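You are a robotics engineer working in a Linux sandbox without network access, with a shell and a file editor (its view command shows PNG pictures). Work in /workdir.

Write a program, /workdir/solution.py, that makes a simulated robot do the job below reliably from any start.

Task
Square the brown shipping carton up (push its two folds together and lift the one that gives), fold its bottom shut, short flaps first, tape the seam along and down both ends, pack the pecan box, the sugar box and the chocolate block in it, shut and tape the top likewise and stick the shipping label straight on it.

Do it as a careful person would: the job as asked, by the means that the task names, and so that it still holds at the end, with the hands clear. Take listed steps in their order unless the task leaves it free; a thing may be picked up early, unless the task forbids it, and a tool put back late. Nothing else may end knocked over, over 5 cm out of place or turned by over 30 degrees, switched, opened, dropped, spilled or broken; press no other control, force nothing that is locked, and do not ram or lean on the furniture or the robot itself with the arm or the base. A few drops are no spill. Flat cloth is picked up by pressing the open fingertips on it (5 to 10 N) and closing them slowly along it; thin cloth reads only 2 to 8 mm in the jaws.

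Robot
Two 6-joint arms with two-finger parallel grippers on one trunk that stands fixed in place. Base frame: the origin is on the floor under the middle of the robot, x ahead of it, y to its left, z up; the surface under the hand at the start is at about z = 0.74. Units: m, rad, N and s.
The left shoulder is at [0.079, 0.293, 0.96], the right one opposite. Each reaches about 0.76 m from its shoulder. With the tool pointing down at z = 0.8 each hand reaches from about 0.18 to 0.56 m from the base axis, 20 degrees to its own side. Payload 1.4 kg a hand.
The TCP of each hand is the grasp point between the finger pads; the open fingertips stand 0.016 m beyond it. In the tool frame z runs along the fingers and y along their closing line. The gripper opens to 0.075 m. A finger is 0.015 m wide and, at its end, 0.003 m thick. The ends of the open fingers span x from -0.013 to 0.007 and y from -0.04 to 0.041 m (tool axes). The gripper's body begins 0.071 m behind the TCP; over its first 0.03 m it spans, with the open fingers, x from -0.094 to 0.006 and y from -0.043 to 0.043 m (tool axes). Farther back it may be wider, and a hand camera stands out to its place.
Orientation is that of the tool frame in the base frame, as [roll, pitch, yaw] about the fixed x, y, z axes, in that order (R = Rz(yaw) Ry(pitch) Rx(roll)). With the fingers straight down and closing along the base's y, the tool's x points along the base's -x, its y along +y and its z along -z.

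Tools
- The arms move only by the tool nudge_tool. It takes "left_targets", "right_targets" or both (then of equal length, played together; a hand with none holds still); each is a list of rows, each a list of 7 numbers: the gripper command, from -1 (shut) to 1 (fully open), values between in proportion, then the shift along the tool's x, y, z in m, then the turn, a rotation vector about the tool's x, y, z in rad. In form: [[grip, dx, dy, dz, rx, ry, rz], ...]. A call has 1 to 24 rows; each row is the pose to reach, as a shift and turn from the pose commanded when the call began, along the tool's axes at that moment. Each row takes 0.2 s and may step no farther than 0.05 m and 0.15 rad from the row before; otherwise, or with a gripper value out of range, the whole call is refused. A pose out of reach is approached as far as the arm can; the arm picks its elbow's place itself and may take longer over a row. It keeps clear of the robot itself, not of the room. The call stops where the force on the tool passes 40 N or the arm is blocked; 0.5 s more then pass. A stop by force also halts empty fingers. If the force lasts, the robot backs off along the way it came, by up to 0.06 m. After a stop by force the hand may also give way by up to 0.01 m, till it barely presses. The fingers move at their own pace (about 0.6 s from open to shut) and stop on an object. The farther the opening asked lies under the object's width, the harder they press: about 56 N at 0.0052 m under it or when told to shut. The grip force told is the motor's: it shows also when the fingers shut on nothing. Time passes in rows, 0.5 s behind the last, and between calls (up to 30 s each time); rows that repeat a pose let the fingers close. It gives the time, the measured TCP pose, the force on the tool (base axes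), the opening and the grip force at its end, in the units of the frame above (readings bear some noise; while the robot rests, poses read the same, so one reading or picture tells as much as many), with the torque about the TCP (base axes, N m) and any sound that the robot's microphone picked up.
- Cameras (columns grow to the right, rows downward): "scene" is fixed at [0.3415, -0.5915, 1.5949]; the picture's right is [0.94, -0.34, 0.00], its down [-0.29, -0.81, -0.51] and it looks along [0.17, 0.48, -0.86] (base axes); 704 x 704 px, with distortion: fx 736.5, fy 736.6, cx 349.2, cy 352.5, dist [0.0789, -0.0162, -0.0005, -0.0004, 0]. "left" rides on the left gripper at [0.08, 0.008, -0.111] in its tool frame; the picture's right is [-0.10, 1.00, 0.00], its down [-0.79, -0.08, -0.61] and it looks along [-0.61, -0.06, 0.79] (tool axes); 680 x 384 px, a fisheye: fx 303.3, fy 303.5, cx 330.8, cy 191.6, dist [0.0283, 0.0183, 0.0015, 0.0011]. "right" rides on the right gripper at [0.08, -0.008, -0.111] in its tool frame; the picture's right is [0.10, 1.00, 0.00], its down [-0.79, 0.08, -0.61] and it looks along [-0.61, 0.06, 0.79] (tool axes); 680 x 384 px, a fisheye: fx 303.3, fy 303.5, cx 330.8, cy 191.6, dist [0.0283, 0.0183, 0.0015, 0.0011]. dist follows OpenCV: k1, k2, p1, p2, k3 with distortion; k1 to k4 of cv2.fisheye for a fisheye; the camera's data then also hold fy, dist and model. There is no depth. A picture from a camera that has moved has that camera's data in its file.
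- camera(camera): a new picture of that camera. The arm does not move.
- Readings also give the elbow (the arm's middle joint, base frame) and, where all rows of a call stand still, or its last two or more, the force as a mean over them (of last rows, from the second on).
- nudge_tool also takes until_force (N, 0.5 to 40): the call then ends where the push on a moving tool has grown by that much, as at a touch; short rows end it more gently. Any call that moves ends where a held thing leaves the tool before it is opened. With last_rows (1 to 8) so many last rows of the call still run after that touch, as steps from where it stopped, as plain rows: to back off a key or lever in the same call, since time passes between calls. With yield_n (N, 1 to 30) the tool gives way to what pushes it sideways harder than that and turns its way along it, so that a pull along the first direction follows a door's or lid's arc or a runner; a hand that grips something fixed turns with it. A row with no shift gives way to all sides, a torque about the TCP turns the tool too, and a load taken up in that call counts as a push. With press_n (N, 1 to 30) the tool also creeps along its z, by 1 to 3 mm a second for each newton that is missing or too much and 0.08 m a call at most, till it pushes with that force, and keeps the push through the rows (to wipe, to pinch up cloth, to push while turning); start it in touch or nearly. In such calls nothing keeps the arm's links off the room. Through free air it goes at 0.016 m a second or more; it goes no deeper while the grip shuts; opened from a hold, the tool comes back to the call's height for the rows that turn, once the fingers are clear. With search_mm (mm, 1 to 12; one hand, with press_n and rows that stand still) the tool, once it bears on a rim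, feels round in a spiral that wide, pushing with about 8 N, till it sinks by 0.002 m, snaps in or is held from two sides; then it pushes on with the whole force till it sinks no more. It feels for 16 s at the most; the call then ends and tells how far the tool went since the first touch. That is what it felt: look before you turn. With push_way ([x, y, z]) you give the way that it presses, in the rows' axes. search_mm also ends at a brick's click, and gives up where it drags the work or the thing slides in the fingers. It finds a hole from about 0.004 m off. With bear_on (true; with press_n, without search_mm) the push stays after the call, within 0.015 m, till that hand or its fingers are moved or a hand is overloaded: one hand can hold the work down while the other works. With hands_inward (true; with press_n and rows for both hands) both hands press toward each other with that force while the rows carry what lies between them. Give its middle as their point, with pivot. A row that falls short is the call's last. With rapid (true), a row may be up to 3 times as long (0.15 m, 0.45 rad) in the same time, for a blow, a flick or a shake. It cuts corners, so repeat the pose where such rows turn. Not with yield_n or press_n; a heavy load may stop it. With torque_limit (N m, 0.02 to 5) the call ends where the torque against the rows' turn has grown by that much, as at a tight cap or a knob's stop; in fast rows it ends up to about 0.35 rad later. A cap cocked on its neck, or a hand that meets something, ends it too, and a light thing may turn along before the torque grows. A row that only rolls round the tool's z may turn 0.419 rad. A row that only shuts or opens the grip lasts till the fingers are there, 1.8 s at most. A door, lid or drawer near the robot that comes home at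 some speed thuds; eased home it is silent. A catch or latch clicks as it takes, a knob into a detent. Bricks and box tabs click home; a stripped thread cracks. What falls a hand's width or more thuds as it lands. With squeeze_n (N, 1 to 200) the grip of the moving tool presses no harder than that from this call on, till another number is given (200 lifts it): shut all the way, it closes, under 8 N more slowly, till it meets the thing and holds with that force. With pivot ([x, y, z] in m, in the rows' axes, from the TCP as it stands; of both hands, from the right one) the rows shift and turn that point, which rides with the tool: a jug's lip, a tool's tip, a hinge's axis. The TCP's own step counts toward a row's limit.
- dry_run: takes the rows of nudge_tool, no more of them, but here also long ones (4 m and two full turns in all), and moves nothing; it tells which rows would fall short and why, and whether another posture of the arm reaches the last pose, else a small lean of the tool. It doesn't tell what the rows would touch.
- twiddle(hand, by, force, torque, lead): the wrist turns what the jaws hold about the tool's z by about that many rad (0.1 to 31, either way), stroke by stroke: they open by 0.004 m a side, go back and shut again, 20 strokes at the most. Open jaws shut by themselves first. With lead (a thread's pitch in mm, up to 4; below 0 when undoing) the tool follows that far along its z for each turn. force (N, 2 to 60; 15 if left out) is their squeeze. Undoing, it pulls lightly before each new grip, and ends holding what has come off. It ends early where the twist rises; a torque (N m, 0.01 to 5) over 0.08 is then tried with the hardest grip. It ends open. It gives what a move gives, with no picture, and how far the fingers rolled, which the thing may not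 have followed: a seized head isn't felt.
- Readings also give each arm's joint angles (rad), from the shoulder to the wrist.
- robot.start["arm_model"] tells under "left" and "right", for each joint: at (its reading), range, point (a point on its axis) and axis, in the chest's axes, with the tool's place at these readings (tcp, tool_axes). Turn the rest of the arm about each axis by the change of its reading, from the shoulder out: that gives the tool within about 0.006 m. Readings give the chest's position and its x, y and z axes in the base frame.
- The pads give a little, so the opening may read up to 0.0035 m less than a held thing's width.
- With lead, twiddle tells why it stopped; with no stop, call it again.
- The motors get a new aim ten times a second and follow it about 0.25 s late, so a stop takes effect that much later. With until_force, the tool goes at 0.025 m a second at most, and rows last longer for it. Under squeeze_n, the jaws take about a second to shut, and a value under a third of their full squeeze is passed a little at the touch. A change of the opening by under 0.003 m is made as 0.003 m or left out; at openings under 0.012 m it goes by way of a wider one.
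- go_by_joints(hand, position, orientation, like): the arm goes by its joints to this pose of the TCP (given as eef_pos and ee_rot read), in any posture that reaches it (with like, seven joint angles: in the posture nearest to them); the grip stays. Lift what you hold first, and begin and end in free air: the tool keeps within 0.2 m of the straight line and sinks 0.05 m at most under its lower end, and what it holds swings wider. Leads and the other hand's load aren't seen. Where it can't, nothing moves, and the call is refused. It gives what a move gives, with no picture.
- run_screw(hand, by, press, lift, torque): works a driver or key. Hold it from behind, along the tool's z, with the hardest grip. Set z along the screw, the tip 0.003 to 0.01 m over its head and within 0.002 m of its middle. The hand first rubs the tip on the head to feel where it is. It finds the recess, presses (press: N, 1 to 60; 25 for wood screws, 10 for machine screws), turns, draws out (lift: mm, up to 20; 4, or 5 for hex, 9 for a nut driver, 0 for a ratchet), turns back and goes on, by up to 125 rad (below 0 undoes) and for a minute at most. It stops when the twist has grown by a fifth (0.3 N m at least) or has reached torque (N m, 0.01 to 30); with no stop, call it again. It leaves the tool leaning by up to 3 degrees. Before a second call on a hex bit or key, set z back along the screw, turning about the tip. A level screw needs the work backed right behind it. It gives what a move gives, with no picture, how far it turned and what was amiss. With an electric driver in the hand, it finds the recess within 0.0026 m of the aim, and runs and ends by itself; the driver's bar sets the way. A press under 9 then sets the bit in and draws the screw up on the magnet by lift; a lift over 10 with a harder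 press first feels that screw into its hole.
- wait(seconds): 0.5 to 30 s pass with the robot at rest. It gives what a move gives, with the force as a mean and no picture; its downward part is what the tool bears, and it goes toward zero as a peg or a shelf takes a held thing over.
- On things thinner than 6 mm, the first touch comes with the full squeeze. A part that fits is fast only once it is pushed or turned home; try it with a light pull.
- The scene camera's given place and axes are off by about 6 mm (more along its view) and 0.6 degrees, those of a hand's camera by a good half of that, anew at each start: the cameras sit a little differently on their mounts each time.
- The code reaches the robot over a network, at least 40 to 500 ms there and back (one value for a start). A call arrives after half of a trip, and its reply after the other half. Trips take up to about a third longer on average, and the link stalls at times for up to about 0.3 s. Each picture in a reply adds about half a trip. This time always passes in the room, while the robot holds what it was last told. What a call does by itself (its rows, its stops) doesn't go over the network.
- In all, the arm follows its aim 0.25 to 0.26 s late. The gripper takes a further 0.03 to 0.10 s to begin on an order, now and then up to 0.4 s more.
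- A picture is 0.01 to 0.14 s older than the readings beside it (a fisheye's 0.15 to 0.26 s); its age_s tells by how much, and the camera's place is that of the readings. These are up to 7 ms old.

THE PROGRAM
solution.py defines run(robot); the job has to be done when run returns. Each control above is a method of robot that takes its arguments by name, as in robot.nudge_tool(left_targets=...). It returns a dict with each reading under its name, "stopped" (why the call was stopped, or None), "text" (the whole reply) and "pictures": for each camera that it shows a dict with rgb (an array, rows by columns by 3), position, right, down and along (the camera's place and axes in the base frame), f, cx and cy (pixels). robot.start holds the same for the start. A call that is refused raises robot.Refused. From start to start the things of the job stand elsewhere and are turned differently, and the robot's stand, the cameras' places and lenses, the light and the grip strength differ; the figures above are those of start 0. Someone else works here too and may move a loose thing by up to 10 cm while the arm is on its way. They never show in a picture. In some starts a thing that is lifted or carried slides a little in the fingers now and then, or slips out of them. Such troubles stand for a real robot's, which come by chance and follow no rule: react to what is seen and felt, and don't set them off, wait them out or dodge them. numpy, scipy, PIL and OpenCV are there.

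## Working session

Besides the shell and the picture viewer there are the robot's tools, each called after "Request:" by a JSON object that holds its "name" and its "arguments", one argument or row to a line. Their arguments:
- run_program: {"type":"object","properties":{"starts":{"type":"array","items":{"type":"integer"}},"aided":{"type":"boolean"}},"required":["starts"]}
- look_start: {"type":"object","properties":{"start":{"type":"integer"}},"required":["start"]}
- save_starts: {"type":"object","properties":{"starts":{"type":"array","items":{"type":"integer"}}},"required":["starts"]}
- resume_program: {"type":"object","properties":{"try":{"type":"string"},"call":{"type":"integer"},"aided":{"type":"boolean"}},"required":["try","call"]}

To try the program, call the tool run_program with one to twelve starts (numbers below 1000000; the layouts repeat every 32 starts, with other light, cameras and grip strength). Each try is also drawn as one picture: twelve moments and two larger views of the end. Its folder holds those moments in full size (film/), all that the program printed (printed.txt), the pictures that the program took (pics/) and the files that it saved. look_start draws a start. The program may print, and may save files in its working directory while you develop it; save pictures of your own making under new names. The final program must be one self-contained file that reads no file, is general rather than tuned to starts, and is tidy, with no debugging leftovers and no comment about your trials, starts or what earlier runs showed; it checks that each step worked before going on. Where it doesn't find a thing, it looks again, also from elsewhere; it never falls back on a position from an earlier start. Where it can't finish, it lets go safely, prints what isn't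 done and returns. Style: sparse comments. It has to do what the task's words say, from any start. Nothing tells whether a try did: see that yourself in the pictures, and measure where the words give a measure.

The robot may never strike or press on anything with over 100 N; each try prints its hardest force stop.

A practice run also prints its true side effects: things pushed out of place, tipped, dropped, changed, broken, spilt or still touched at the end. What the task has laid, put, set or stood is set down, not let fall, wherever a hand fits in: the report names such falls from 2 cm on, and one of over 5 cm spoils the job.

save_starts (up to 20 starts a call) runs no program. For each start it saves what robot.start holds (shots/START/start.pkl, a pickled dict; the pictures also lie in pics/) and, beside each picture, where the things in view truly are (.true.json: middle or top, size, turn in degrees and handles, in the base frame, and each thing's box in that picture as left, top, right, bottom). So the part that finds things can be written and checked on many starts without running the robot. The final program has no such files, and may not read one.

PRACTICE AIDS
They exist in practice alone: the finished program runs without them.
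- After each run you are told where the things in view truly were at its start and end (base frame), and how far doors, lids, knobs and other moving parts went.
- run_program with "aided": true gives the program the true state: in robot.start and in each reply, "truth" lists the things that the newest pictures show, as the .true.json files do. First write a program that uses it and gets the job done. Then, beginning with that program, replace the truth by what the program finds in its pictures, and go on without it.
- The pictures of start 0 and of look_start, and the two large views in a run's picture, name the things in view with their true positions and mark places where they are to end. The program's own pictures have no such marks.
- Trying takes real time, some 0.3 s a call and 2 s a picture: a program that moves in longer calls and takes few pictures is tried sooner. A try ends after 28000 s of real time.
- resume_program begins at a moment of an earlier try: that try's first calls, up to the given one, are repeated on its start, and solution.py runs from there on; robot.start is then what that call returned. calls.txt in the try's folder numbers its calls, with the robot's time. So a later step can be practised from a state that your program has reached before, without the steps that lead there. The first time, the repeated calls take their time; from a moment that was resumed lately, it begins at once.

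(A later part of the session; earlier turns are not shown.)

```bash
cd /workdir; cat src/a_kin.py src/c_things.py src/d_body.py
```

```text
"""Squares a flat carton, tapes its bottom, packs it, tapes its top and labels it."""
import itertools
from contextlib import suppress
from functools import partial
from typing import NamedTuple

import cv2
import numpy as np
from scipy.spatial.distance import cdist
from scipy.spatial.transform import Rotation

X, Y, Z = np.eye(3)
SIDE = {'left': 1, 'right': -1}
OTHER = {'left': 'right', 'right': 'left'}
TABLE = 0.74
rad, deg, norm = np.radians, np.degrees, np.linalg.norm


class Trouble(Exception):
    """A step that did not work out."""


# ---------------------------------------------------------------- geometry

def vec(*a):
    return np.array(a, float)


def unit(v):
    return np.asarray(v, float) / norm(v)


def sin(degrees):
    return np.sin(rad(degrees))


def cos(degrees):
    return np.cos(rad(degrees))


def wrap(degrees, period=360):
    return (degrees + period / 2) % period - period / 2


def rotv(v):
    return cv2.Rodrigues(np.asarray(v, float))[0]


def logr(R):
    return Rotation.from_matrix(R).as_rotvec()


def Rx(degrees):
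    return rotv(X * rad(degrees))


def Ry(degrees):
    return rotv(Y * rad(degrees))


def Rz(degrees):
    return rotv(Z * rad(degrees))


def cross(a, b):
    return vec(a[1] * b[2] - a[2] * b[1], a[2] * b[0] - a[0] * b[2], a[0] * b[1] - a[1] * b[0])


def frame(z, x):
    z = unit(z)
    x = unit(x - z * (x @ z))
    return np.column_stack([x, cross(z, x), z])


def heading(v):
    return deg(np.arctan2(v[1], v[0]))


def box(centre, size, R=np.eye(3)):
    return np.asarray(centre, float), R, np.asarray(size, float) / 2


def placed(boxes, p, R):
    return [(p + R @ c, R @ A, half) for c, A, half in boxes]


def distance(boxes, P):
    """How far each point lies outside the nearest box."""
    c, R, half = (np.array(column) for column in zip(*boxes))
    d = np.abs((P - c[:, None]) @ R) - half[:, None]
    return (norm(np.maximum(d, 0), axis=-1) + np.minimum(d.max(-1), 0)).min(0)


def lattice(boxes, step):
    """Points that fill the boxes."""
    out = []
    for c, R, half in boxes:
        ticks = [np.linspace(-h, h, int(2 * h / step) + 2) if h > 0.003 else [0] for h in half]
        out.append(c + np.array(list(itertools.product(*ticks))) @ R.T)
    return np.vstack(out)


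def balls(a, b, n, r, r2=None):
    return np.column_stack([np.linspace(a, b, n), np.linspace(r, r2 or r, n)])


def apart(A, B):
    """The gap between two sets of balls."""
    return (cdist(A[:, :3], B[:, :3]) - A[:, 3:] - B[:, 3]).min()


# ---------------------------------------------------------------- the arms

DOWN = frame(-Z, -X)
TIP = vec(0, 0, 0.016)
LOW = vec(-2.583, -1.536, 0.035, -1.536, 0.035, -2.059)
HIGH = vec(3.019, 2.059, 3.054, 1.536, 3.107, 2.059)
STIFFNESS = vec(80, 80, 80, 10, 10, 10)
TRUNK = [box([0, 0, 0.8], [0.1, 0.1, 1.6]), box([0.055, 0, 0.872], [0.21, 0.9, 0.044]),
         *(box([0.06, y, 0.95], [0.11, 0.11, 0.12]) for y in (-0.3, 0.3))]


def ik(h, p, R):
    """Joint angles for a tool pose, and the least distance to a joint limit (below 0: out of reach)."""
    s, z = SIDE[h], R[:, 2]
    w = p - 0.1663 * z - 0.044 * R[:, 0] - vec(0.06, 0.3 * s, 0.96)
    az = np.arctan2(w[1], w[0])
    e, n = vec(np.cos(az), np.sin(az), 0), vec(-np.sin(az), np.cos(az), 0)
    pitch = np.arctan2(z @ e, z[2]) % (2 * np.pi)
    a, b = w @ e - 0.02 - 0.074 * np.sin(pitch), w[2] - 0.074 * np.cos(pitch)
    l1, l2 = 0.264, np.hypot(0.06, 0.245)
    c = (a * a + b * b - l1 * l1 - l2 * l2) / (2 * l1 * l2)
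    bend = np.arccos(np.clip(c, -1, 1))
    q2 = np.arctan2(a, b) - np.arctan2(l2 * np.sin(bend), l1 + l2 * np.cos(bend))
    q3 = bend + np.arctan2(0.06, 0.245)
    x0 = np.cos(pitch) * e - np.sin(pitch) * Z
    q6 = -s * np.arctan2(R[:, 0] @ cross(z, x0), R[:, 0] @ x0)
    q = vec(-s * az, q2, q3, pitch - q2 - q3, np.arccos(np.clip(-s * (z @ n), -1, 1)), q6)
    return q, min((q - LOW).min(), (HIGH - q).min(), (bend if c < 1 else 3 * (1 - c)) - 0.15)


def links(h, q):
    """Shoulder, elbow, fourth joint and wrist."""
    e = vec(np.cos(q[0]), -SIDE[h] * np.sin(q[0]), 0)
    upper, fore, across, last = (np.sin(t) * e + np.cos(t) * Z
                                 for t in (q[1], q[1] + q[2], q[1] + q[2] + np.pi / 2, q[1] + q[2] + q[3]))
    shoulder = vec(0.06, 0.3 * SIDE[h], 0.96) + 0.02 * e
    elbow = shoulder + 0.264 * upper
    fourth = elbow + 0.245 * fore - 0.06 * across
    return shoulder, elbow, fourth, fourth + 0.074 * last


def fk(h, q):
    s = SIDE[h]
    R = rotv(Z * -s * q[0]) @ rotv(Y * q[1:4].sum()) @ rotv(X * s * (np.pi / 2 - q[4])) @ rotv(Z * -s * q[5])
    return links(h, q)[3] + 0.1663 * R[:, 2] + 0.044 * R[:, 0], R


def axes(h, q):
    """A point on each joint's axis, and its direction."""
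    s = SIDE[h]
    shoulder, elbow, fourth, wrist = links(h, q)
    A = rotv(Z * -s * q[0])
    B = A @ rotv(Y * q[1:4].sum())
    z = B @ rotv(X * s * (np.pi / 2 - q[4])) @ Z
    return (np.array([vec(0.06, 0.3 * s, 0.96), shoulder, elbow, fourth, wrist, wrist]),
            np.array([-s * Z, A @ Y, A @ Y, A @ Y, -s * B @ X, -s * z]))


def torques(h, q, point, force):
    P, A = axes(h, q)
    return (A * np.cross(point - P, force)).sum(1)


def own_weight(h, q):
    """Roughly the torques that the arm's weight puts on its joints."""
    P, A = axes(h, q)
    p, R = fk(h, q)
    middles = np.array([(P[1] + P[2]) / 2, (P[2] + P[3]) / 2, (P[3] + P[4]) / 2, p + R @ vec(-0.04, 0, -0.11)])
    borne = vec(14, 10, 4.5, 8) * (np.arange(6)[:, None] < [2, 3, 4, 6])
    levers = borne @ middles - borne.sum(1)[:, None] * P
    return A[:, 1] * levers[:, 0] - A[:, 0] * levers[:, 1]


def loaded(h, p, R, *loads):
    """The pose to command so that the soft arm rests at (p, R) while it exerts these (point, force) loads."""
    q = ik(h, p, R)[0]
    return fk(h, q + sum(torques(h, q, point, force) for point, force in loads) / STIFFNESS)


def touch(h, point, R, force=np.zeros(3), at=TIP):
    """The command that brings the tool's point `at` to `point`, pushing with `force`."""
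    return loaded(h, point - R @ at, R, (point, force))


def back(pose, by):
    return pose[0] - by * pose[1][:, 2], pose[1]


def hand_balls(width):
    """The gripper with its camera as balls (x, y, z, radius) in the tool frame."""
    parts = [balls([-0.044, 0, -0.11], [-0.044, 0, -0.15], 3, 0.03), balls([0, 0, -0.118], [0.08, 0, -0.115], 6, 0.01, 0.019)]
    for s, (x0, x1) in itertools.product((-1, 1), ((0.002, -0.005), (-0.004, -0.044), (-0.008, -0.083))):
        parts.append(balls([x0, s * (width / 2 + 0.002), 0.012], [x1, s * (width / 2 + 0.012), -0.052], 7, 0.005, 0.013))
    parts += [balls([-0.081, y, -0.086], [-0.007, y, -0.086], 5, 0.017) for y in (-0.029, 0, 0.029)]
    return np.vstack(parts)


def arm_balls(h, q, hand):
    p, R = fk(h, q)
    shoulder, elbow, fourth, wrist = links(h, q)
    motor = unit(cross(rotv(Z * -SIDE[h] * q[0]) @ Y, wrist - fourth))
    return np.vstack([np.column_stack([p + hand[:, :3] @ R.T, hand[:, 3]]),
                      balls(shoulder, elbow, 5, 0.05), balls(elbow, fourth, 8, 0.05, 0.04), balls(fourth, wrist, 2, 0.04),
                      balls(wrist - 0.03 * motor, wrist - 0.065 * motor, 2, 0.037)])


# ---------------------------------------------------------------- the things

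LENGTH, WIDTH, HEIGHT, FLAP, CARD = 0.22, 0.16, 0.111, 0.08, 0.0035
GOODS = {'pecan box': vec(0.115, 0.055, 0.045), 'sugar box': vec(0.1, 0.052, 0.044), 'chocolate block': vec(0.085, 0.05, 0.026)}
LABEL = vec(0.114, 0.076, 0.001)
FEEDER_TOP = TABLE + 0.075
GUN_HEIGHT = TABLE + 0.029
ROLL, ROLLER, GUN_MIDDLE, GUN_WEIGHT = vec(0.037, 0.0086, 0), vec(0.1415, -0.051, 0), vec(0.029, 0.003, 0), 4.4


class Kind(NamedTuple):
    """What a thing looks like: boxes by colour to search for and to fit the outline of, and boxes to keep off."""
    patches: dict
    edges: dict
    solid: list


def disc(centre, radius, height, n=6):
    return [box(centre, [1.98 * radius, 1.98 * radius * np.tan(np.pi / 2 / n), height], Rz(180 * i / n)) for i in range(n)]


def flat_carton():
    """y runs from the right fold to the left one."""
    plates = [box([0, y, TABLE + z], [HEIGHT + 2 * FLAP - 2 * CARD * (wide == WIDTH), wide, CARD], Rx(rise))
              for y, z, wide, rise in ((0.08, 0.002, LENGTH, 0), (0.11, 0.008, WIDTH, -2), (-0.11, 0.005, WIDTH, -2), (-0.08, 0.011, LENGTH, 0))]
    return Kind({'card': plates}, {'warm': plates}, [box([0, 0, TABLE + 0.006], [HEIGHT + 2 * FLAP, LENGTH + WIDTH, 0.012])])


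def packet(size, patches, edge):
    whole = [box([0, 0, TABLE + size[2] / 2], size)]
    return Kind(dict.fromkeys(patches, whole), {edge: whole}, whole)


def gun(z=0.0):
    """Lying on its side, x runs from the handle to the roller."""
    handle, hub = [box([-0.0935, -0.017, z], [0.12, 0.022, 0.03])], disc(ROLL + (z + 0.025) * Z, 0.038, 0.002)
    return Kind({'red': handle + hub[::2]}, {'red': handle + hub, 'warm': disc(ROLL + z * Z, 0.054, 0.048)},
                [*handle, box(ROLL + z * Z, [0.108, 0.108, 0.058]), box([0.11, -0.035, z], [0.087, 0.056, 0.056])])


def feeder():
    """The label lies about the origin, and its free end stands out toward -x."""
    body, white = box([0.026, 0, TABLE + 0.037], [0.118, 0.12, 0.074]), box([-0.009, 0, FEEDER_TOP], LABEL - 0.018 * X)
    return Kind({'white': [white], 'slate': [box([0.03, y, TABLE + 0.04], [0.1, 0.012, 0.06]) for y in (-0.052, 0.052)]},
                {'white': [white]}, [body, box([0, 0, FEEDER_TOP], LABEL)])


def leaflet():
    """It leans back from the middle of its foot."""
    def spots(places, size):
        return placed([box([0, y, z], size) for y, z in places], TABLE * Z, Ry(30))
    drawings = [*itertools.product((0.15, 0.05, -0.05), (0.227, 0.137)), (-0.15, 0.23), (0.1, 0.05), (-0.1, 0.06)]
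    blanks = [(-0.15, 0.14), (0, 0.05), (0.18, 0.05), (-0.18, 0.05)]
    sheet = spots([(0, 0.15)], [0.002, 0.42, 0.3])
    return Kind({'warm': spots(drawings, [0.002, 0.05, 0.05]), 'white': spots(blanks, [0.002, 0.05, 0.07])}, {'white': sheet}, sheet)


KINDS = {'flat carton': flat_carton(), 'tape gun': gun(GUN_HEIGHT), 'label': feeder(), 'leaflet': leaflet(),
         'pecan box': packet(GOODS['pecan box'], ['orange'], 'warm'),
         'sugar box': packet(GOODS['sugar box'], ['blue', 'blue or white'], 'blue or white'),
         'chocolate block': packet(GOODS['chocolate block'], ['red'], 'warm')}


def stood(boxes, place):
    return placed(boxes, vec(place[0], place[1], 0), Rz(place[2]))


def on_table(parts):
    """The shape of rigid parts that stand at (x, y, yaw)."""
    return lambda place: {colour: stood(boxes, place) for colour, boxes in parts.items()}


FLAPS = 'left', 'right', 'near', 'far'
OPEN, TUCKED, AJAR, SHUT = (0, 0, 0, 0), (90, 90, 0, 0), (90, 90, 55, 55), (90, 90, 90, 90)


class Carton(NamedTuple):
    """The squared carton with its flaps' angles. Its axes: v across the seam, u along it, and toward the upper end."""
    c: np.ndarray
    R: np.ndarray
    upper: tuple
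    lower: tuple
    skew: float = 0.0

    @property
    def v(self):
        return self.R[:, 0]

    @property
    def u(self):
        return self.R[:, 1]

    @property
    def place(self):
        yaw = heading(self.v) if abs(self.v[2]) < 0.7 else heading(self.u) - 90
        return vec(*self.c[:2], yaw)

    def at(self, v, u, z):
        """A point, from the middle of the upper end."""
        return self.c + self.R @ vec(v, u, HEIGHT / 2 + z)

    def flap(self, name, angle, end=1):
        """The middle of a flap's hinge, the way from there to its free edge, and its outer normal."""
        s, askew, up = 1 if name in ('left', 'far') else -1, self.R @ Rz(self.skew), end * self.R[:, 2]
        if name in SIDE:
            hinge, out = s * (LENGTH + CARD) / 2 * self.u + (HEIGHT / 2 - CARD) * up, s * askew[:, 1]
        else:
            hinge, out = s * (WIDTH + CARD) / 2 * askew[:, 0] + HEIGHT / 2 * up, s * self.v
        return self.c + hinge, cos(angle) * up - sin(angle) * out, cos(angle) * out + sin(angle) * up

    def plates(self):
        boxes = []
        for name, upper, lower in zip(FLAPS, self.upper, self.lower):
            wide = WIDTH if name in SIDE else LENGTH
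            hinge, d, n = self.flap(name, 0)
            boxes.append(box(hinge - d * ((hinge - self.c) @ d), [HEIGHT, wide + CARD, CARD], frame(n, d)))
            for end, angle in ((1, upper), (-1, lower)):
                hinge, d, n = self.flap(name, angle, end)
                boxes.append(box(hinge + d * FLAP / 2, [FLAP, wide, CARD], frame(n, d)))
        return boxes

    def put(self, place, tilt=None, clear=0.0):
        """The same carton at (x, y, yaw), its lowest edge this far over the table."""
        tilt = Rz(-self.place[2]) @ self.R if tilt is None else tilt
        k = self._replace(c=vec(place[0], place[1], 0), R=Rz(place[2]) @ tilt)
        lowest = min(c[2] - np.abs(R[2]) @ half for c, R, half in k.plates())
        return k._replace(c=k.c + (TABLE + clear - lowest) * Z)


def carton(place, tilt, upper, lower):
    return Carton(vec(0, 0, 0), np.eye(3), upper, lower).put(place, tilt)


STANDING, LYING, ON_END = np.eye(3), Ry(-90), Rx(-90)


# ---------------------------------------------------------------- moving

EMPTY = np.zeros((0, 4))
FRICTION = vec(0.3, 0.5, 0.5, 0.06, 0.04, 0.04)
JOINT_REACH = vec(0.45, 0.45, 0.35, 0.25, 0.2, 0.1)


class Slipped(Trouble):
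    """What a hand held has left it."""


def margin(h, poses):
    return min(ik(h, *pose)[1] for pose in poses)


def find_way(q0, q1, room, want):
    """Joint angles by which to pass from q0 to q1 so that room(q) stays over want, or over what the ends have."""
    ends = [(q, room(q) - 0.003) for q in (q0, q1)]

    def span(a, b):
        return norm((a - b) * JOINT_REACH)

    def free(a, b):
        n = int(span(a, b) / 0.015) + 1
        between = (a + (b - a) * i / n for i in sorted(range(1, n + 1), key=lambda i: -(i & -i)))
        return all(room(q) > min(want, *(gap + 0.15 * span(q, end) for end, gap in ends)) for q in between)

    if free(q0, q1):
        return [q1]
    rng, trees = np.random.default_rng(0), [[[q0]], [[q1]]]
    for turn in range(1500):
        this, that = trees[turn % 2], trees[1 - turn % 2]
        aim = np.clip(q0 + (q1 - q0) * rng.random() + rng.normal(size=6) * 0.45, LOW + 0.15, HIGH - 0.15)
        branch = min(this, key=lambda way: span(way[-1], aim))
        q = branch[-1] + (aim - branch[-1]) * min(1, rng.choice([0.04, 0.15]) / span(branch[-1], aim))
        if q[2] < 0.45 or not free(branch[-1], q):
            continue
        this.append(branch + [q])
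        rest = min(that, key=lambda way: span(way[-1], q))
        if free(q, rest[-1]):
            way, short, i = (this[-1] + rest[::-1])[::1 - 2 * (turn % 2)], [], 0
            while i < len(way) - 1:
                i = next(j for j in range(len(way) - 1, i, -1) if j == i + 1 or free(way[i], way[j]))
                short.append(way[i])
            return short
    return None


class Body:
    """Moves the arms in true poses, round what is known to be in the way."""

    def __init__(self, robot):
        self.robot, self.rig, self.reply, self.heard = robot, Rig(), robot.start, ''
        self.sent = {h: self.read(h) for h in SIDE}
        self.opening = {h: self.width(h) for h in SIDE}
        self.load = dict.fromkeys(SIDE, EMPTY)
        self.world = {'table': [box([0.77, 0, TABLE - 0.05], [1.2, 2, 0.1])]}

    def read(self, h):
        return vec(*self.reply[h + '_eef_pos']), Rotation.from_euler('xyz', self.reply[h + '_ee_rot']).as_matrix()

    def pose(self, h):
        return fk(h, self.rig.joints(h, self.read(h)))

    def aim(self, h):
        return fk(h, self.rig.joints(h, self.sent[h]))

    def tip(self, h, at=TIP):
        p, R = self.pose(h)
        return p + R @ at

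    def width(self, h):
        return self.reply[h + '_width']

    def push(self, h, point, *known):
        """The force that the arm exerts at this point, from how far its joints trail their aim."""
        q = ik(h, *self.read(h))[0]
        spare = (ik(h, *self.sent[h])[0] - q) * STIFFNESS - sum(torques(h, q, *load) for load in known)
        return np.linalg.lstsq(np.column_stack([torques(h, q, point, e) / FRICTION for e in np.eye(3)]), spare / FRICTION, rcond=None)[0]

    def wait(self, seconds):
        self.reply = self.robot.wait(seconds=seconds)

    def rows(self, ways, step, turn):
        """The poses of both hands in steps, as the robot has to read them."""
        rows, at = {h: [] for h in ways}, {h: self.aim(h) for h in ways}
        for i in range(max(map(len, ways.values()))):
            to = {h: way[min(i, len(way) - 1)] for h, way in ways.items()}
            spin = {h: logr(to[h][1] @ at[h][1].T) for h in ways}
            n = int(max(max(norm(to[h][0] - at[h][0]) / step, norm(spin[h]) / turn) for h in ways) - 1e-6) + 1
            for h, (p, R) in at.items():
                poses = [(p + (to[h][0] - p) * t, rotv(spin[h] * t) @ R) for t in np.arange(1, n + 1) / n]
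                if margin(h, poses) < -0.12:
                    raise Trouble(f'the {h} hand cannot reach {to[h][0].round(2)}')
                rows[h] += [self.rig.reading(h, pose) for pose in poses]
            at = to
        return rows

    def move(self, ways, step=0.015, turn=0.1, opening=None, **options):
        """Takes each hand through its list of poses; the jaws go to their new opening along the way."""
        rows, before = self.rows(ways, step, turn), dict(self.opening)
        total = max(map(len, rows.values()))
        for part in np.array_split(np.arange(total), -(-total // 24)):
            targets = {}
            for h in ways:
                (p, R), widths = self.sent[h], np.linspace(before[h], (opening or before).get(h, before[h]), total + 1)[1:]
                targets[h + '_targets'] = [vec(np.clip(widths[i] / 0.0375 - 1, -1, 1), *R.T @ (rows[h][i][0] - p),
                                               *logr(R.T @ rows[h][i][1])).tolist() for i in part]
                self.opening[h] = widths[part[-1]]
            self.reply = self.robot.nudge_tool(**targets, **options)
            self.heard += str(self.reply.get('heard') or '')
            self.sent.update({h: rows[h][part[-1]] for h in ways})
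            why = self.reply['stopped'] or next((text for key, text in self.reply.items() if 'out of reach' in key), None)
            if why:
                idle = {h: [self.aim(h)] for h in SIDE if h not in ways and self.reply['stopped']}
                self.sent = {h: self.read(h) if h in ways or h in idle else self.sent[h] for h in SIDE}
                if any(norm(self.aim(h)[0] - way[0][0]) > 0.01 for h, way in idle.items()):
                    self.move({**{h: [self.aim(h)] for h in ways}, **idle})
                raise (Slipped if 'left the tool' in str(why) else Trouble)(why)

    def go(self, h, *poses, opening=None, **options):
        self.move({h: poses}, opening=None if opening is None else {h: opening}, **options)

    def jaws(self, h, opening, **options):
        self.go(h, self.aim(h), opening=opening, **options)

    def settle(self, h, pose):
        """Goes to a pose through free air, and makes up for most of what the joints' friction leaves."""
        self.go(h, pose)
        p, R = self.pose(h)
        self.go(h, (pose[0] + 0.7 * np.clip(pose[0] - p, -0.008, 0.008), pose[1]))

    def shape(self, h, width=None):
        return np.vstack([hand_balls(self.width(h) if width is None else width), self.load[h]])

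    def boxes(self, *but):
        return [b for name, boxes in self.world.items() if name not in but for b in boxes]

    def room(self, h, but=(), width=None, alone=False):
        """A function of the joint angles: how far this arm stays from everything else."""
        hand, boxes, o = self.shape(h, width), self.boxes(*but), OTHER[h]
        other = arm_balls(o, ik(o, *self.pose(o))[0], self.shape(o))

        def gap(q):
            B = arm_balls(h, q, hand)
            return min((distance(boxes, B[:, :3]) - B[:, 3]).min(), 1 if alone else apart(B, other),
                       (distance(TRUNK, B[:len(hand), :3]) - B[:len(hand), 3]).min())
        return gap

    def ease(self, h, poses, but=(), width=None):
        """One figure, in m, for how well poses keep off things and off the joints' limits."""
        solved = [ik(h, *pose) for pose in poses]
        least = 0.1 * (min(m for _, m in solved) - 0.03)
        if least < 0:
            return least - 0.05
        room = self.room(h, but, width, alone=True)
        return min(least, *(room(q) for q, _ in solved))

    def travel(self, h, pose, opening=None):
        """Takes a hand to a pose by a free way."""
        if opening is not None and abs(opening - self.opening[h]) > 0.003:
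            self.jaws(h, opening)
        q0, (q1, spare), room = ik(h, *self.aim(h))[0], ik(h, *pose), self.room(h)
        if norm((q1 - q0) * JOINT_REACH) < 0.002:
            return
        way = spare > 0 and (find_way(q0, q1, room, 0.03) or find_way(q0, q1, room, 0.01))
        if not way:
            raise Trouble(f'the {h} hand has no free way to {pose[0].round(2)}')
        poses = [self.aim(h)]
        for a, b in zip([q0] + way, way):
            fine = [fk(h, q) for q in np.linspace(a, b, int(np.abs(b - a).max() / 0.01) + 2)]
            for this, (p, R) in zip(fine, fine[1:]):
                if norm(p - poses[-1][0]) > 0.04 or norm(logr(R @ poses[-1][1].T)) > 0.135:
                    poses.append(this)
            poses.append(fine[-1])
        self.go(h, *poses[1:], step=0.045, turn=0.14)

    def withdraw(self, h, by=0.05, opening=None):
        """Lets off the push and backs the hand away along its fingers."""
        if opening is not None:
            self.go(h, self.pose(h))
            self.jaws(h, opening)
        pose = self.pose(h)
        self.go(h, next((back(pose, d) for d in (by, by / 2) if margin(h, [back(pose, d)]) > 0), pose), step=0.02)
```

```bash
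cd /workdir; cat src/f_fold.py
```

```text
# ---------------------------------------------------------------- folding

FLAT_PLACE, TUCK_PLACE, SEAM_PLACE, ROLL_PLACE = vec(0.42, 0.02, 0), vec(0.41, -0.04, 10), vec(0.45, 0, 68), vec(0.47, 0, 76)
PAD, ASTRIDE = vec(0.007, 0, 0.016), 0.045
SQUEEZE = (14, 18, 24, 30, 38, 46, 55, 65, 75, 85, 95), (26, 23, 20, 18, 16, 15, 13, 11.5, 10, 9, 8.5)


def between(a, b, n):
    return np.linspace(a, b, n)


def near(place, centre, reach=0.08, step=0.02):
    """Places round this one, those nearest to the centre first."""
    ticks = np.arange(-reach, reach + 1e-6, step)
    return sorted((place + vec(x, y, 0) for x in ticks for y in ticks), key=lambda p: norm(p[:2] - centre[:2]))


def fingertip(h, place, point, tilt, force=(0, 0, 0)):
    """Shut fingers at a point given about the flat carton's middle."""
    G = Rz(place[2])
    return touch(h, vec(*place[:2], TABLE) + G @ point, G @ Rx(-SIDE[h] * tilt) @ Ry(-20) @ DOWN, G @ force)


def folds(angle):
    """Where the left fold is to be, and with it the right one, once the walls have opened by this angle."""
    left = vec(0, 0.19 - WIDTH * (1 - cos(min(angle, 90))) * ramp(angle, 10, 30), CARD)
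    return left, left + vec(0, -LENGTH - WIDTH * cos(angle), WIDTH * sin(angle))


def squeeze(place, angle, force=0.0, off=0.0, up=0.0):
    """Both hands' poses on the two folds."""
    (A, C), late = folds(angle), ramp(angle, 20, 35)
    d, rise = unit(A - C), np.interp(angle, [0, 11], [0, -0.008])
    return {'left': fingertip('left', place, A + vec(0, 0.008 - 0.004 * late + off, up - 0.0055 + 0.008 * late),
                              np.interp(angle, [20, 55, 105], [7, 15, 57]),
                              vec(0, -force * d[1], -min(force, 2) * (1 - late) - 0.7 * force * d[2] * late)),
            'right': fingertip('right', place, C + vec(0, np.interp(angle, [20, 90], [0, -0.004]) - off, up + rise),
                               np.interp(angle, [20, 90], [7, -15]), force * d)}


def overbend(place, angle, force):
    slant = np.interp(angle, [105, 135], [22, 5])
    return fingertip('right', place, folds(angle)[1] - vec(0, 0.006, 0.006), -20, force * vec(0, sin(slant), -cos(slant)))


def pinch(k, name, angle, along, lean, roll):
    """The jaws across a flap; lean turns the fingers in the flap's plane."""
    hinge, d, n = k.flap(name, angle)
    side = k.v if name in SIDE else k.u
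    z = side * sin(lean) - d * cos(lean)
    return hinge + 0.057 * d + along * side, frame(z, cross(roll * n, z))


def poke(k, h, angle, force=0.0, off=0.0):
    """Shut fingers on this hand's short flap."""
    hinge, d, n = k.flap(h, angle)
    R = k.R @ Ry(-15) @ Rx(-SIDE[h] * np.interp(angle, [30, 100], [35, 22])) @ DOWN
    return touch(h, hinge + 0.055 * d + (0.004 + off) * n - 0.02 * k.v, R, -force * n)


def tuck(k, h, angle, force=0.0, off=0.0):
    """Likewise, but turned to reach down into the carton."""
    hinge, d, n = k.flap(h, angle)
    s, Q, lean = SIDE[h], k.R @ Ry(-8), np.interp(angle, [50, 135], [38, 25])
    z = Q @ vec(0, -s * sin(lean), -cos(lean))
    return touch(h, hinge + 0.043 * d + (0.002 + off) * n + 0.01 * k.v, frame(z, cross(s * Q @ X, z)), -force * n, PAD)


def shove(k, h, angle, r, force=0.0, off=0.0, side=0.0, u=0.065, tilt=None):
    """Shut fingers on this hand's long flap, r from its hinge, with the seam running toward the robot."""
    s = SIDE[h]
    hinge, d, n = k.flap('far' if h == 'left' else 'near', angle)
    R = k.R @ Rz(-90) @ Rx(-s * (tilt or np.interp(angle, [30, 90], [45, 30]))) @ Ry(-20) @ DOWN
    return touch(h, hinge + r * d + (0.004 + off) * n + u * k.u, R, -force * n - s * side * k.v)


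def astride(k, force=0.0, off=0.0, up=0.0):
    """The left fingers on both sides of their long flap: one backs it, the other holds the near short flap down."""
    point = k.at(WIDTH / 2 + CARD + off, 0.073 + 1.6 * max(0, up - 0.01), up - 0.002)
    return touch('left', point, k.R @ Rz(-90) @ Rx(-5) @ Ry(-45) @ DOWN, -force * k.v, TIP + ASTRIDE / 2 * Y)


def span(k, v, u, force, z=0.002):
    """The left hand's fingertips on the shut flaps; its jaws open across the seam."""
    return touch('left', k.at(v, u, z), k.R @ Rz(-90) @ Ry(-35) @ DOWN, -force * Z, PAD)


def clasp(h, place, angle, clear=0.0, force=0.0, off=0.0):
    """Level fingers on a long wall: the left tip is a pivot, and the open right jaws roll the carton about it."""
    k = carton(place, Rx(angle), SHUT, OPEN)
    slant, lean = (14, 31) if h == 'left' else (angle + 48, np.interp(angle, [0, 30, 90], [11, 7, 4]))
    n, T = SIDE[h] * k.v, Rz(place[2] - 90) @ Ry(slant)
    z = T[:, 0] * sin(lean) - n * cos(lean)
    point = k.c + clear * Z + (WIDTH / 2 + CARD + 0.002 + off) * n + 0.035 * k.u + 0.01 * k.R[:, 2]
    return touch(h, point, frame(z, cross(-T[:, 2], z)), 0.5 * (clear > 0) * Z - force * n)


class Folder(Looker):
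    """Handles the carton."""

    def both(self, pose, *steps, **options):
        """Moves both hands through pose(hand, *step)."""
        self.move({h: [pose(h, *step) for step in steps] for h in SIDE}, **options)

    def spot(self, place, points):
        """The place nearest to this one at which these points about it keep off the other things."""
        others = self.boxes('table', 'carton', 'flat carton')
        P = points @ Rz(place[2]).T
        return max(near(place, place, 0.06, 0.01),
                   key=lambda p: 8 * min(0.015, distance(others, P + vec(*p[:2], 0)).min()) - norm((p - place) * (1.5, 1, 0)))

    def carton_spot(self, place, *extra):
        ring = [vec(0.14 * cos(a), 0.14 * sin(a), z) for a in range(0, 360, 10) for z in (TABLE + 0.01, FEEDER_TOP)]
        return self.spot(place, np.vstack([ring, *extra]))

    def flat_spot(self, now):
        """Where to square the carton: near the usual place, with room for it and for both hands."""
        P, others = lattice(KINDS['flat carton'].solid, 0.02), self.boxes('table', 'flat carton')

        def gap(place):
            return distance(others, P @ Rz(place[2]).T + vec(*place[:2], 0)).min()

        def worth(place):
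            steps = [squeeze(place, 0, 0, 0.02), squeeze(place, 0, 0, 0.02, 0.06), *(squeeze(place, a, 12) for a in (30, 60, 95))]
            hands = min(self.ease(h, [step[h] for step in steps], ('table', 'flat carton'), 0) for h in SIDE)
            return min(0.012, hands, 0.007 + gap(place), 0.012 + min(map(gap, between(now, place, 5))))

        def cost(place):
            return norm((place - FLAT_PLACE) * (1.5, 1, 0.004))

        options = sorted((p + turn * Z for p in near(FLAT_PLACE, FLAT_PLACE, 0.1) for turn in (0, -10, 10, -20, 20)), key=cost)
        best, most = now, worth(now) - 0.04 * cost(now) + 0.001
        for place in options:
            if 0.012 - 0.04 * cost(place) > most and gap(place) > 0 and (value := worth(place) - 0.04 * cost(place)) > most:
                best, most = place, value
        return best

    def drag_flat(self):
        """Slides the flat carton under two fingertips to where it can be squared."""
        def tip(h, place, down, ahead=np.zeros(3), up=0.0):
            point = vec(-0.02, SIDE[h] * 0.11, 0.011 + up)
            return fingertip(h, place, point, 10, Rz(-place[2]) @ ahead - down * Z)

        place = self.places['flat carton']
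        for _ in range(3):
            goal = self.flat_spot(place)
            self.say('flat', place, '->', goal)  # DEV
            if norm((goal - place) * (1, 1, 0.002)) < 0.012:
                break
            for h in SIDE:
                self.travel(h, tip(h, place, 0, up=0.05), 0)
            way = {h: tip(h, goal, 0)[0] - tip(h, place, 0)[0] for h in SIDE}
            self.both(tip, (place, 0), (place, 8))
            self.move({h: [tip(h, p, 8, 3 * unit(way[h])) for p in between(place, goal, 5)] for h in SIDE}, step=0.012)
            self.move({h: [self.pose(h), back(self.pose(h), 0.05)] for h in SIDE})
            place = self.find('flat carton', SIDE)
        return place

    def square(self):
        if self.carton is None:
            place, angle = self.drag_flat(), 0
        else:
            angle = 90 + self.carton.skew
            place = self.carton.place + Rz(self.carton.place[2]) @ Y * (LENGTH / 2 + WIDTH / 2 * cos(angle) - folds(angle)[0][1])

        def hands(h, *step):
            return squeeze(place, *step)[h]

        for h in SIDE:
            self.travel(h, hands(h, angle, 0, 0.018, 0.06), 0)
        self.both(hands, (angle, 0, 0.018), (angle, 0, 0.018))
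        self.both(hands, (angle, 3), step=0.008)
        self.peek('contact')  # DEV
        if angle < 11:
            for force in (10, 17, 22, 26, 28):
                self.both(hands, (11, force))
            self.peek('pressed')  # DEV
        for a, force in zip(*SQUEEZE):
            if a > angle:
                self.both(hands, (a, force))
                if a in (30, 55, 75, 95): self.peek(a)  # DEV
        self.world.pop('flat carton', None)
        self.expect(carton(place + Rz(place[2]) @ Y * -0.06, LYING, OPEN, OPEN))
        self.go('right', overbend(place, 105, 10))
        self.withdraw('left', 0.1)
        self.peek('alone')  # DEV
        self.go('right', *(overbend(place, a, 10) for a in (115, 125, 137)))
        self.wait(15)
        self.peek('over')  # DEV
        self.go('right', *(overbend(place, a, force) for a, force in ((110, 5), (90, 0), (75, -1), (60, -2))))
        self.withdraw('right')
        self.see_squared()

    def see_squared(self):
        k = self.carton
        try:
            self.see_carton(*(k._replace(skew=skew).put(k.place) for skew in (0, -25, -50)), skew=12)
        except Trouble:
            self.carton = None
            del self.world['carton']
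            self.find('flat carton', SIDE)
        if self.carton is None or abs(self.carton.skew) > 14:
            raise Trouble('the carton is not square')

    def lug(self, h, poses):
        """Pinches a flap at the first pose, and takes the carton through the others."""
        self.travel(h, back(poses[0], 0.055), 0.05)
        self.go(h, poses[0])
        self.jaws(h, 0, squeeze_n=200)
        if not 0.001 < self.width(h) < 0.008:
            raise Trouble('no flap came between the fingers')
        self.go(h, *poses[1:])
        self.peek('lugged')  # DEV
        self.withdraw(h, 0.06, 0.05)

    def best_grasp(self, options):
        """Of (handicap, hand, poses) the hand and the poses that suit the arm best."""
        ranked = sorted(options, key=lambda o: o[0] - min(0.35, margin(o[1], [back(o[2][0], 0.055), *o[2], back(o[2][-1], 0.03)])))
        for _, h, poses in ranked[:12]:
            if self.ease(h, [back(poses[0], 0.055), *poses], ('carton', 'table'), 0.03) > 0.004:
                return h, poses
        return ranked[0][1:]

    def swivel(self, place):
        """Drags the standing carton by a long flap to a place, unless it is there."""
        for _ in range(3):
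            k = self.carton
            if norm((k.place - place) * (1, 1, 0.003)) < 0.025:
                return
            way = [k.put(p) for p in between(k.place, place, 5)]
            self.lug(*self.best_grasp(
                (0.005 * abs(flex) + abs(along) + 0.001 * abs(lean), h, [pinch(s, name, flex, along, lean, roll) for s in way])
                for h, name, along, lean, flex, roll in itertools.product(
                    SIDE, ('near', 'far'), (-0.05, 0, 0.05), (-40, -20, 0, 20, 40), (0, -12), (1, -1))))
            self.expect(way[-1])
            self.see_carton(way[-1], k)

    def stand_up(self):
        """Lifts the lying carton by its uppermost bottom flap, and sets it down on its top flaps."""
        k = self.carton._replace(skew=0.0)
        goal = self.carton_spot(TUCK_PLACE)

        def way(s, lean, swing, dip, flex):
            places = [k.place + (goal - k.place) * vec(t, t, 0) + ramp(t, 0.3, 1) * (s * swing - k.place[2]) * Z for t in between(0, 1, 8)]
            steps = [(k.put(p, Ry(84 * t - 84), 0.018), -7) for p, t in zip(places, between(0, 1, 8))]
            steps += [(k.put(places[-1], STANDING, -0.002), 0), (k.put(goal, STANDING), flex)]
            first = pinch(k, 'far', 0, 0, -s * lean, s)[0], pinch(k, 'far', -dip, 0, -s * lean, s)[1]
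            return [first, *(pinch(c, 'far', angle, 0, -s * lean, s) for c, angle in steps)]

        options = [(0.002 * abs(lean - 35) + 0.002 * abs(s * swing - goal[2]) + 0.004 * (dip + flex), h, way(s, lean, swing, dip, flex))
                   for (h, s), lean, swing, dip, flex in itertools.product(SIDE.items(), (30, 40, 50), (10, 20, 30), (15, 25), (0, 8))]
        self.lug(*self.best_grasp(options))
        self.expect(k.put(goal, STANDING))
        if self.see_carton(self.carton, k, skew=6) != 0:
            raise Trouble('the carton still lies on its side')

    def fold_short(self):
        """Folds both short flaps in, so far that they stay level once they have sprung back."""
        self.swivel(self.carton_spot(TUCK_PLACE))
        k = self.carton
        if min(k.upper[:2]) < 35:
            for h in SIDE:
                self.travel(h, poke(k, h, 0, off=0.03), 0)
            self.both(partial(poke, k), (5, 1), (10, 2), (20, 3), (35, 4), (65, 4), (95, 4), step=0.012)
            self.wait(3)
            self.peek('poked')  # DEV
            self.both(partial(poke, k), (70,), (45, 0, 0.01), (20, 0, 0.04))
            self.expect(k._replace(upper=(50, 50, 0, 0), skew=0.0))
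            self.see_carton(self.carton, flaps=(15, 15, 3, 3))
            k = self.carton
        for h in SIDE:
            self.travel(h, tuck(k, h, 45, off=0.035), 0)
        self.both(partial(tuck, k), (50,), (90, 4), (115, 5), (138, 6), step=0.012)
        angles = dict.fromkeys(SIDE, 138)
        for _ in range(3):
            for h in SIDE:
                hinge, d, n = k.flap(h, 150)
                tip = self.tip(h, PAD) - hinge
                angles[h] = min(165, angles[h] + 0.8 * deg(np.arctan2(tip @ n - 0.002, tip @ d)))
            self.move({h: [tuck(k, h, angles[h], 6)] for h in SIDE}, step=0.008)
        self.wait(15)
        self.peek('tucked %d %d' % tuple(angles.values()))  # DEV
        self.both(partial(tuck, k), (110,), (80,), (50, 0, 0.03))
        self.expect(k._replace(upper=TUCKED))
        self.see_carton(self.carton, k._replace(upper=OPEN), flaps=(10, 10, 3, 3))
        if min(self.carton.upper[:2]) < 65:
            raise Trouble('a short flap has not stayed down')

    def fold_long(self):
        """Folds the long flaps down one by one, each against the other hand, and lets them spring half open."""
        k, angles = self.carton, vec(0, 10, 22, 35, 50, 70, 90)
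        levers = np.interp(angles, [35, 70], [0.052, 0.06])
        forces = np.minimum(0.024 * angles, 0.5) / levers + 4 * (angles == 90)
        across = forces * cos(angles)

        def fold(h, counter):
            self.move({h: [shove(k, h, *step) for step in zip(angles, levers, forces)], OTHER[h]: counter}, step=0.01)
            self.peek('down')  # DEV
            if abs(k.R.T @ (self.tip(h) - k.at(SIDE[h] * 0.03, 0, 0)))[::2].max() > 0.02:
                raise Trouble('a long flap does not go down')

        self.travel('left', astride(k, off=0.02, up=0.045), ASTRIDE)
        self.go('left', astride(k, off=0.02, up=0.02), astride(k, off=0.01))
        self.travel('right', shove(k, 'right', 0, 0.052, off=0.03), 0)
        self.peek('astride')  # DEV
        fold('right', [astride(k, force) for force in across])
        self.go('left', astride(k, off=0.02), astride(k, off=0.02, up=0.045))
        self.expect(k._replace(upper=(90, 90, 90, 0)))
        self.travel('left', shove(k, 'left', 0, 0.052, off=0.03), 0)
        fold('left', [shove(k, 'right', 90, 0.06, 10 + 0.8 * force, side=0.7 * force) for force in across])
        self.wait(12)
        self.both(partial(shove, k), (70, 0.06), (45, 0.06, 0, 0.015))
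        self.expect(k._replace(upper=AJAR))
        self.see_carton(self.carton, k, flaps=(1, 1, 10, 10))

    def roll_on_end(self):
        """Lifts the carton between both hands, and rolls it forward by a quarter turn."""
        k, force = self.carton, 7
        goal = self.carton_spot(ROLL_PLACE)
        for h, opening in (('left', 0), ('right', 0.068)):
            self.travel(h, clasp(h, k.place, 0, off=0.03), opening)
        self.both(clasp, (k.place, 0), (k.place, 0, 0, force), (goal, 0, 0.008, force), step=0.01, turn=0.06)
        self.both(clasp, *((goal, angle, 0.012, force) for angle in between(7.5, 90, 12)), step=0.012, turn=0.07)
        self.peek('rolled')  # DEV
        self.both(clasp, (goal, 90, -0.004, force), (goal, 90, -0.002), (goal, 90, 0, 0, 0.03), step=0.008)
        self.expect(carton(goal - vec(0.02, 0, 0), ON_END, OPEN, SHUT))
        self.see_carton(self.carton, k.put(goal))

    def roll_upright(self):
        """Lifts the carton by its uppermost top flap, so that it swings upright."""
        k = self.carton
        goal = self.carton_spot(TUCK_PLACE)

        def way(lean):
            steps = [(k.put(k.place + (goal - k.place) * vec(t, t, ramp(t, 0.3, 1)), Rx(90 * t - 90), 0.015), 18 * t) for t in between(0, 1, 7)]
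            steps += [(k.put(goal, STANDING), 8), (k.put(goal, STANDING, -0.001), 0)]
            return [pinch(k, 'right', 0, 0, lean, -1),
                    *(loaded('right', *pinch(s, 'right', a, 0, lean, -1), (s.c, 1.2 * Z)) for s, a in steps)]

        self.lug(*self.best_grasp([(0.004 * abs(lean - 22), 'right', way(lean)) for lean in (12, 22, 32)]))
        self.expect(k.put(goal, STANDING))
        self.see_carton(self.carton, k)

    def turn_over(self):
        if self.carton.lower == OPEN:
            self.roll_on_end()
        if self.carton.lower == SHUT and self.carton.R[2, 2] < 0.5:
            self.roll_upright()
        if self.carton.lower == OPEN or self.carton.R[2, 2] < 0.5:
            raise Trouble('the carton is not upright')
```

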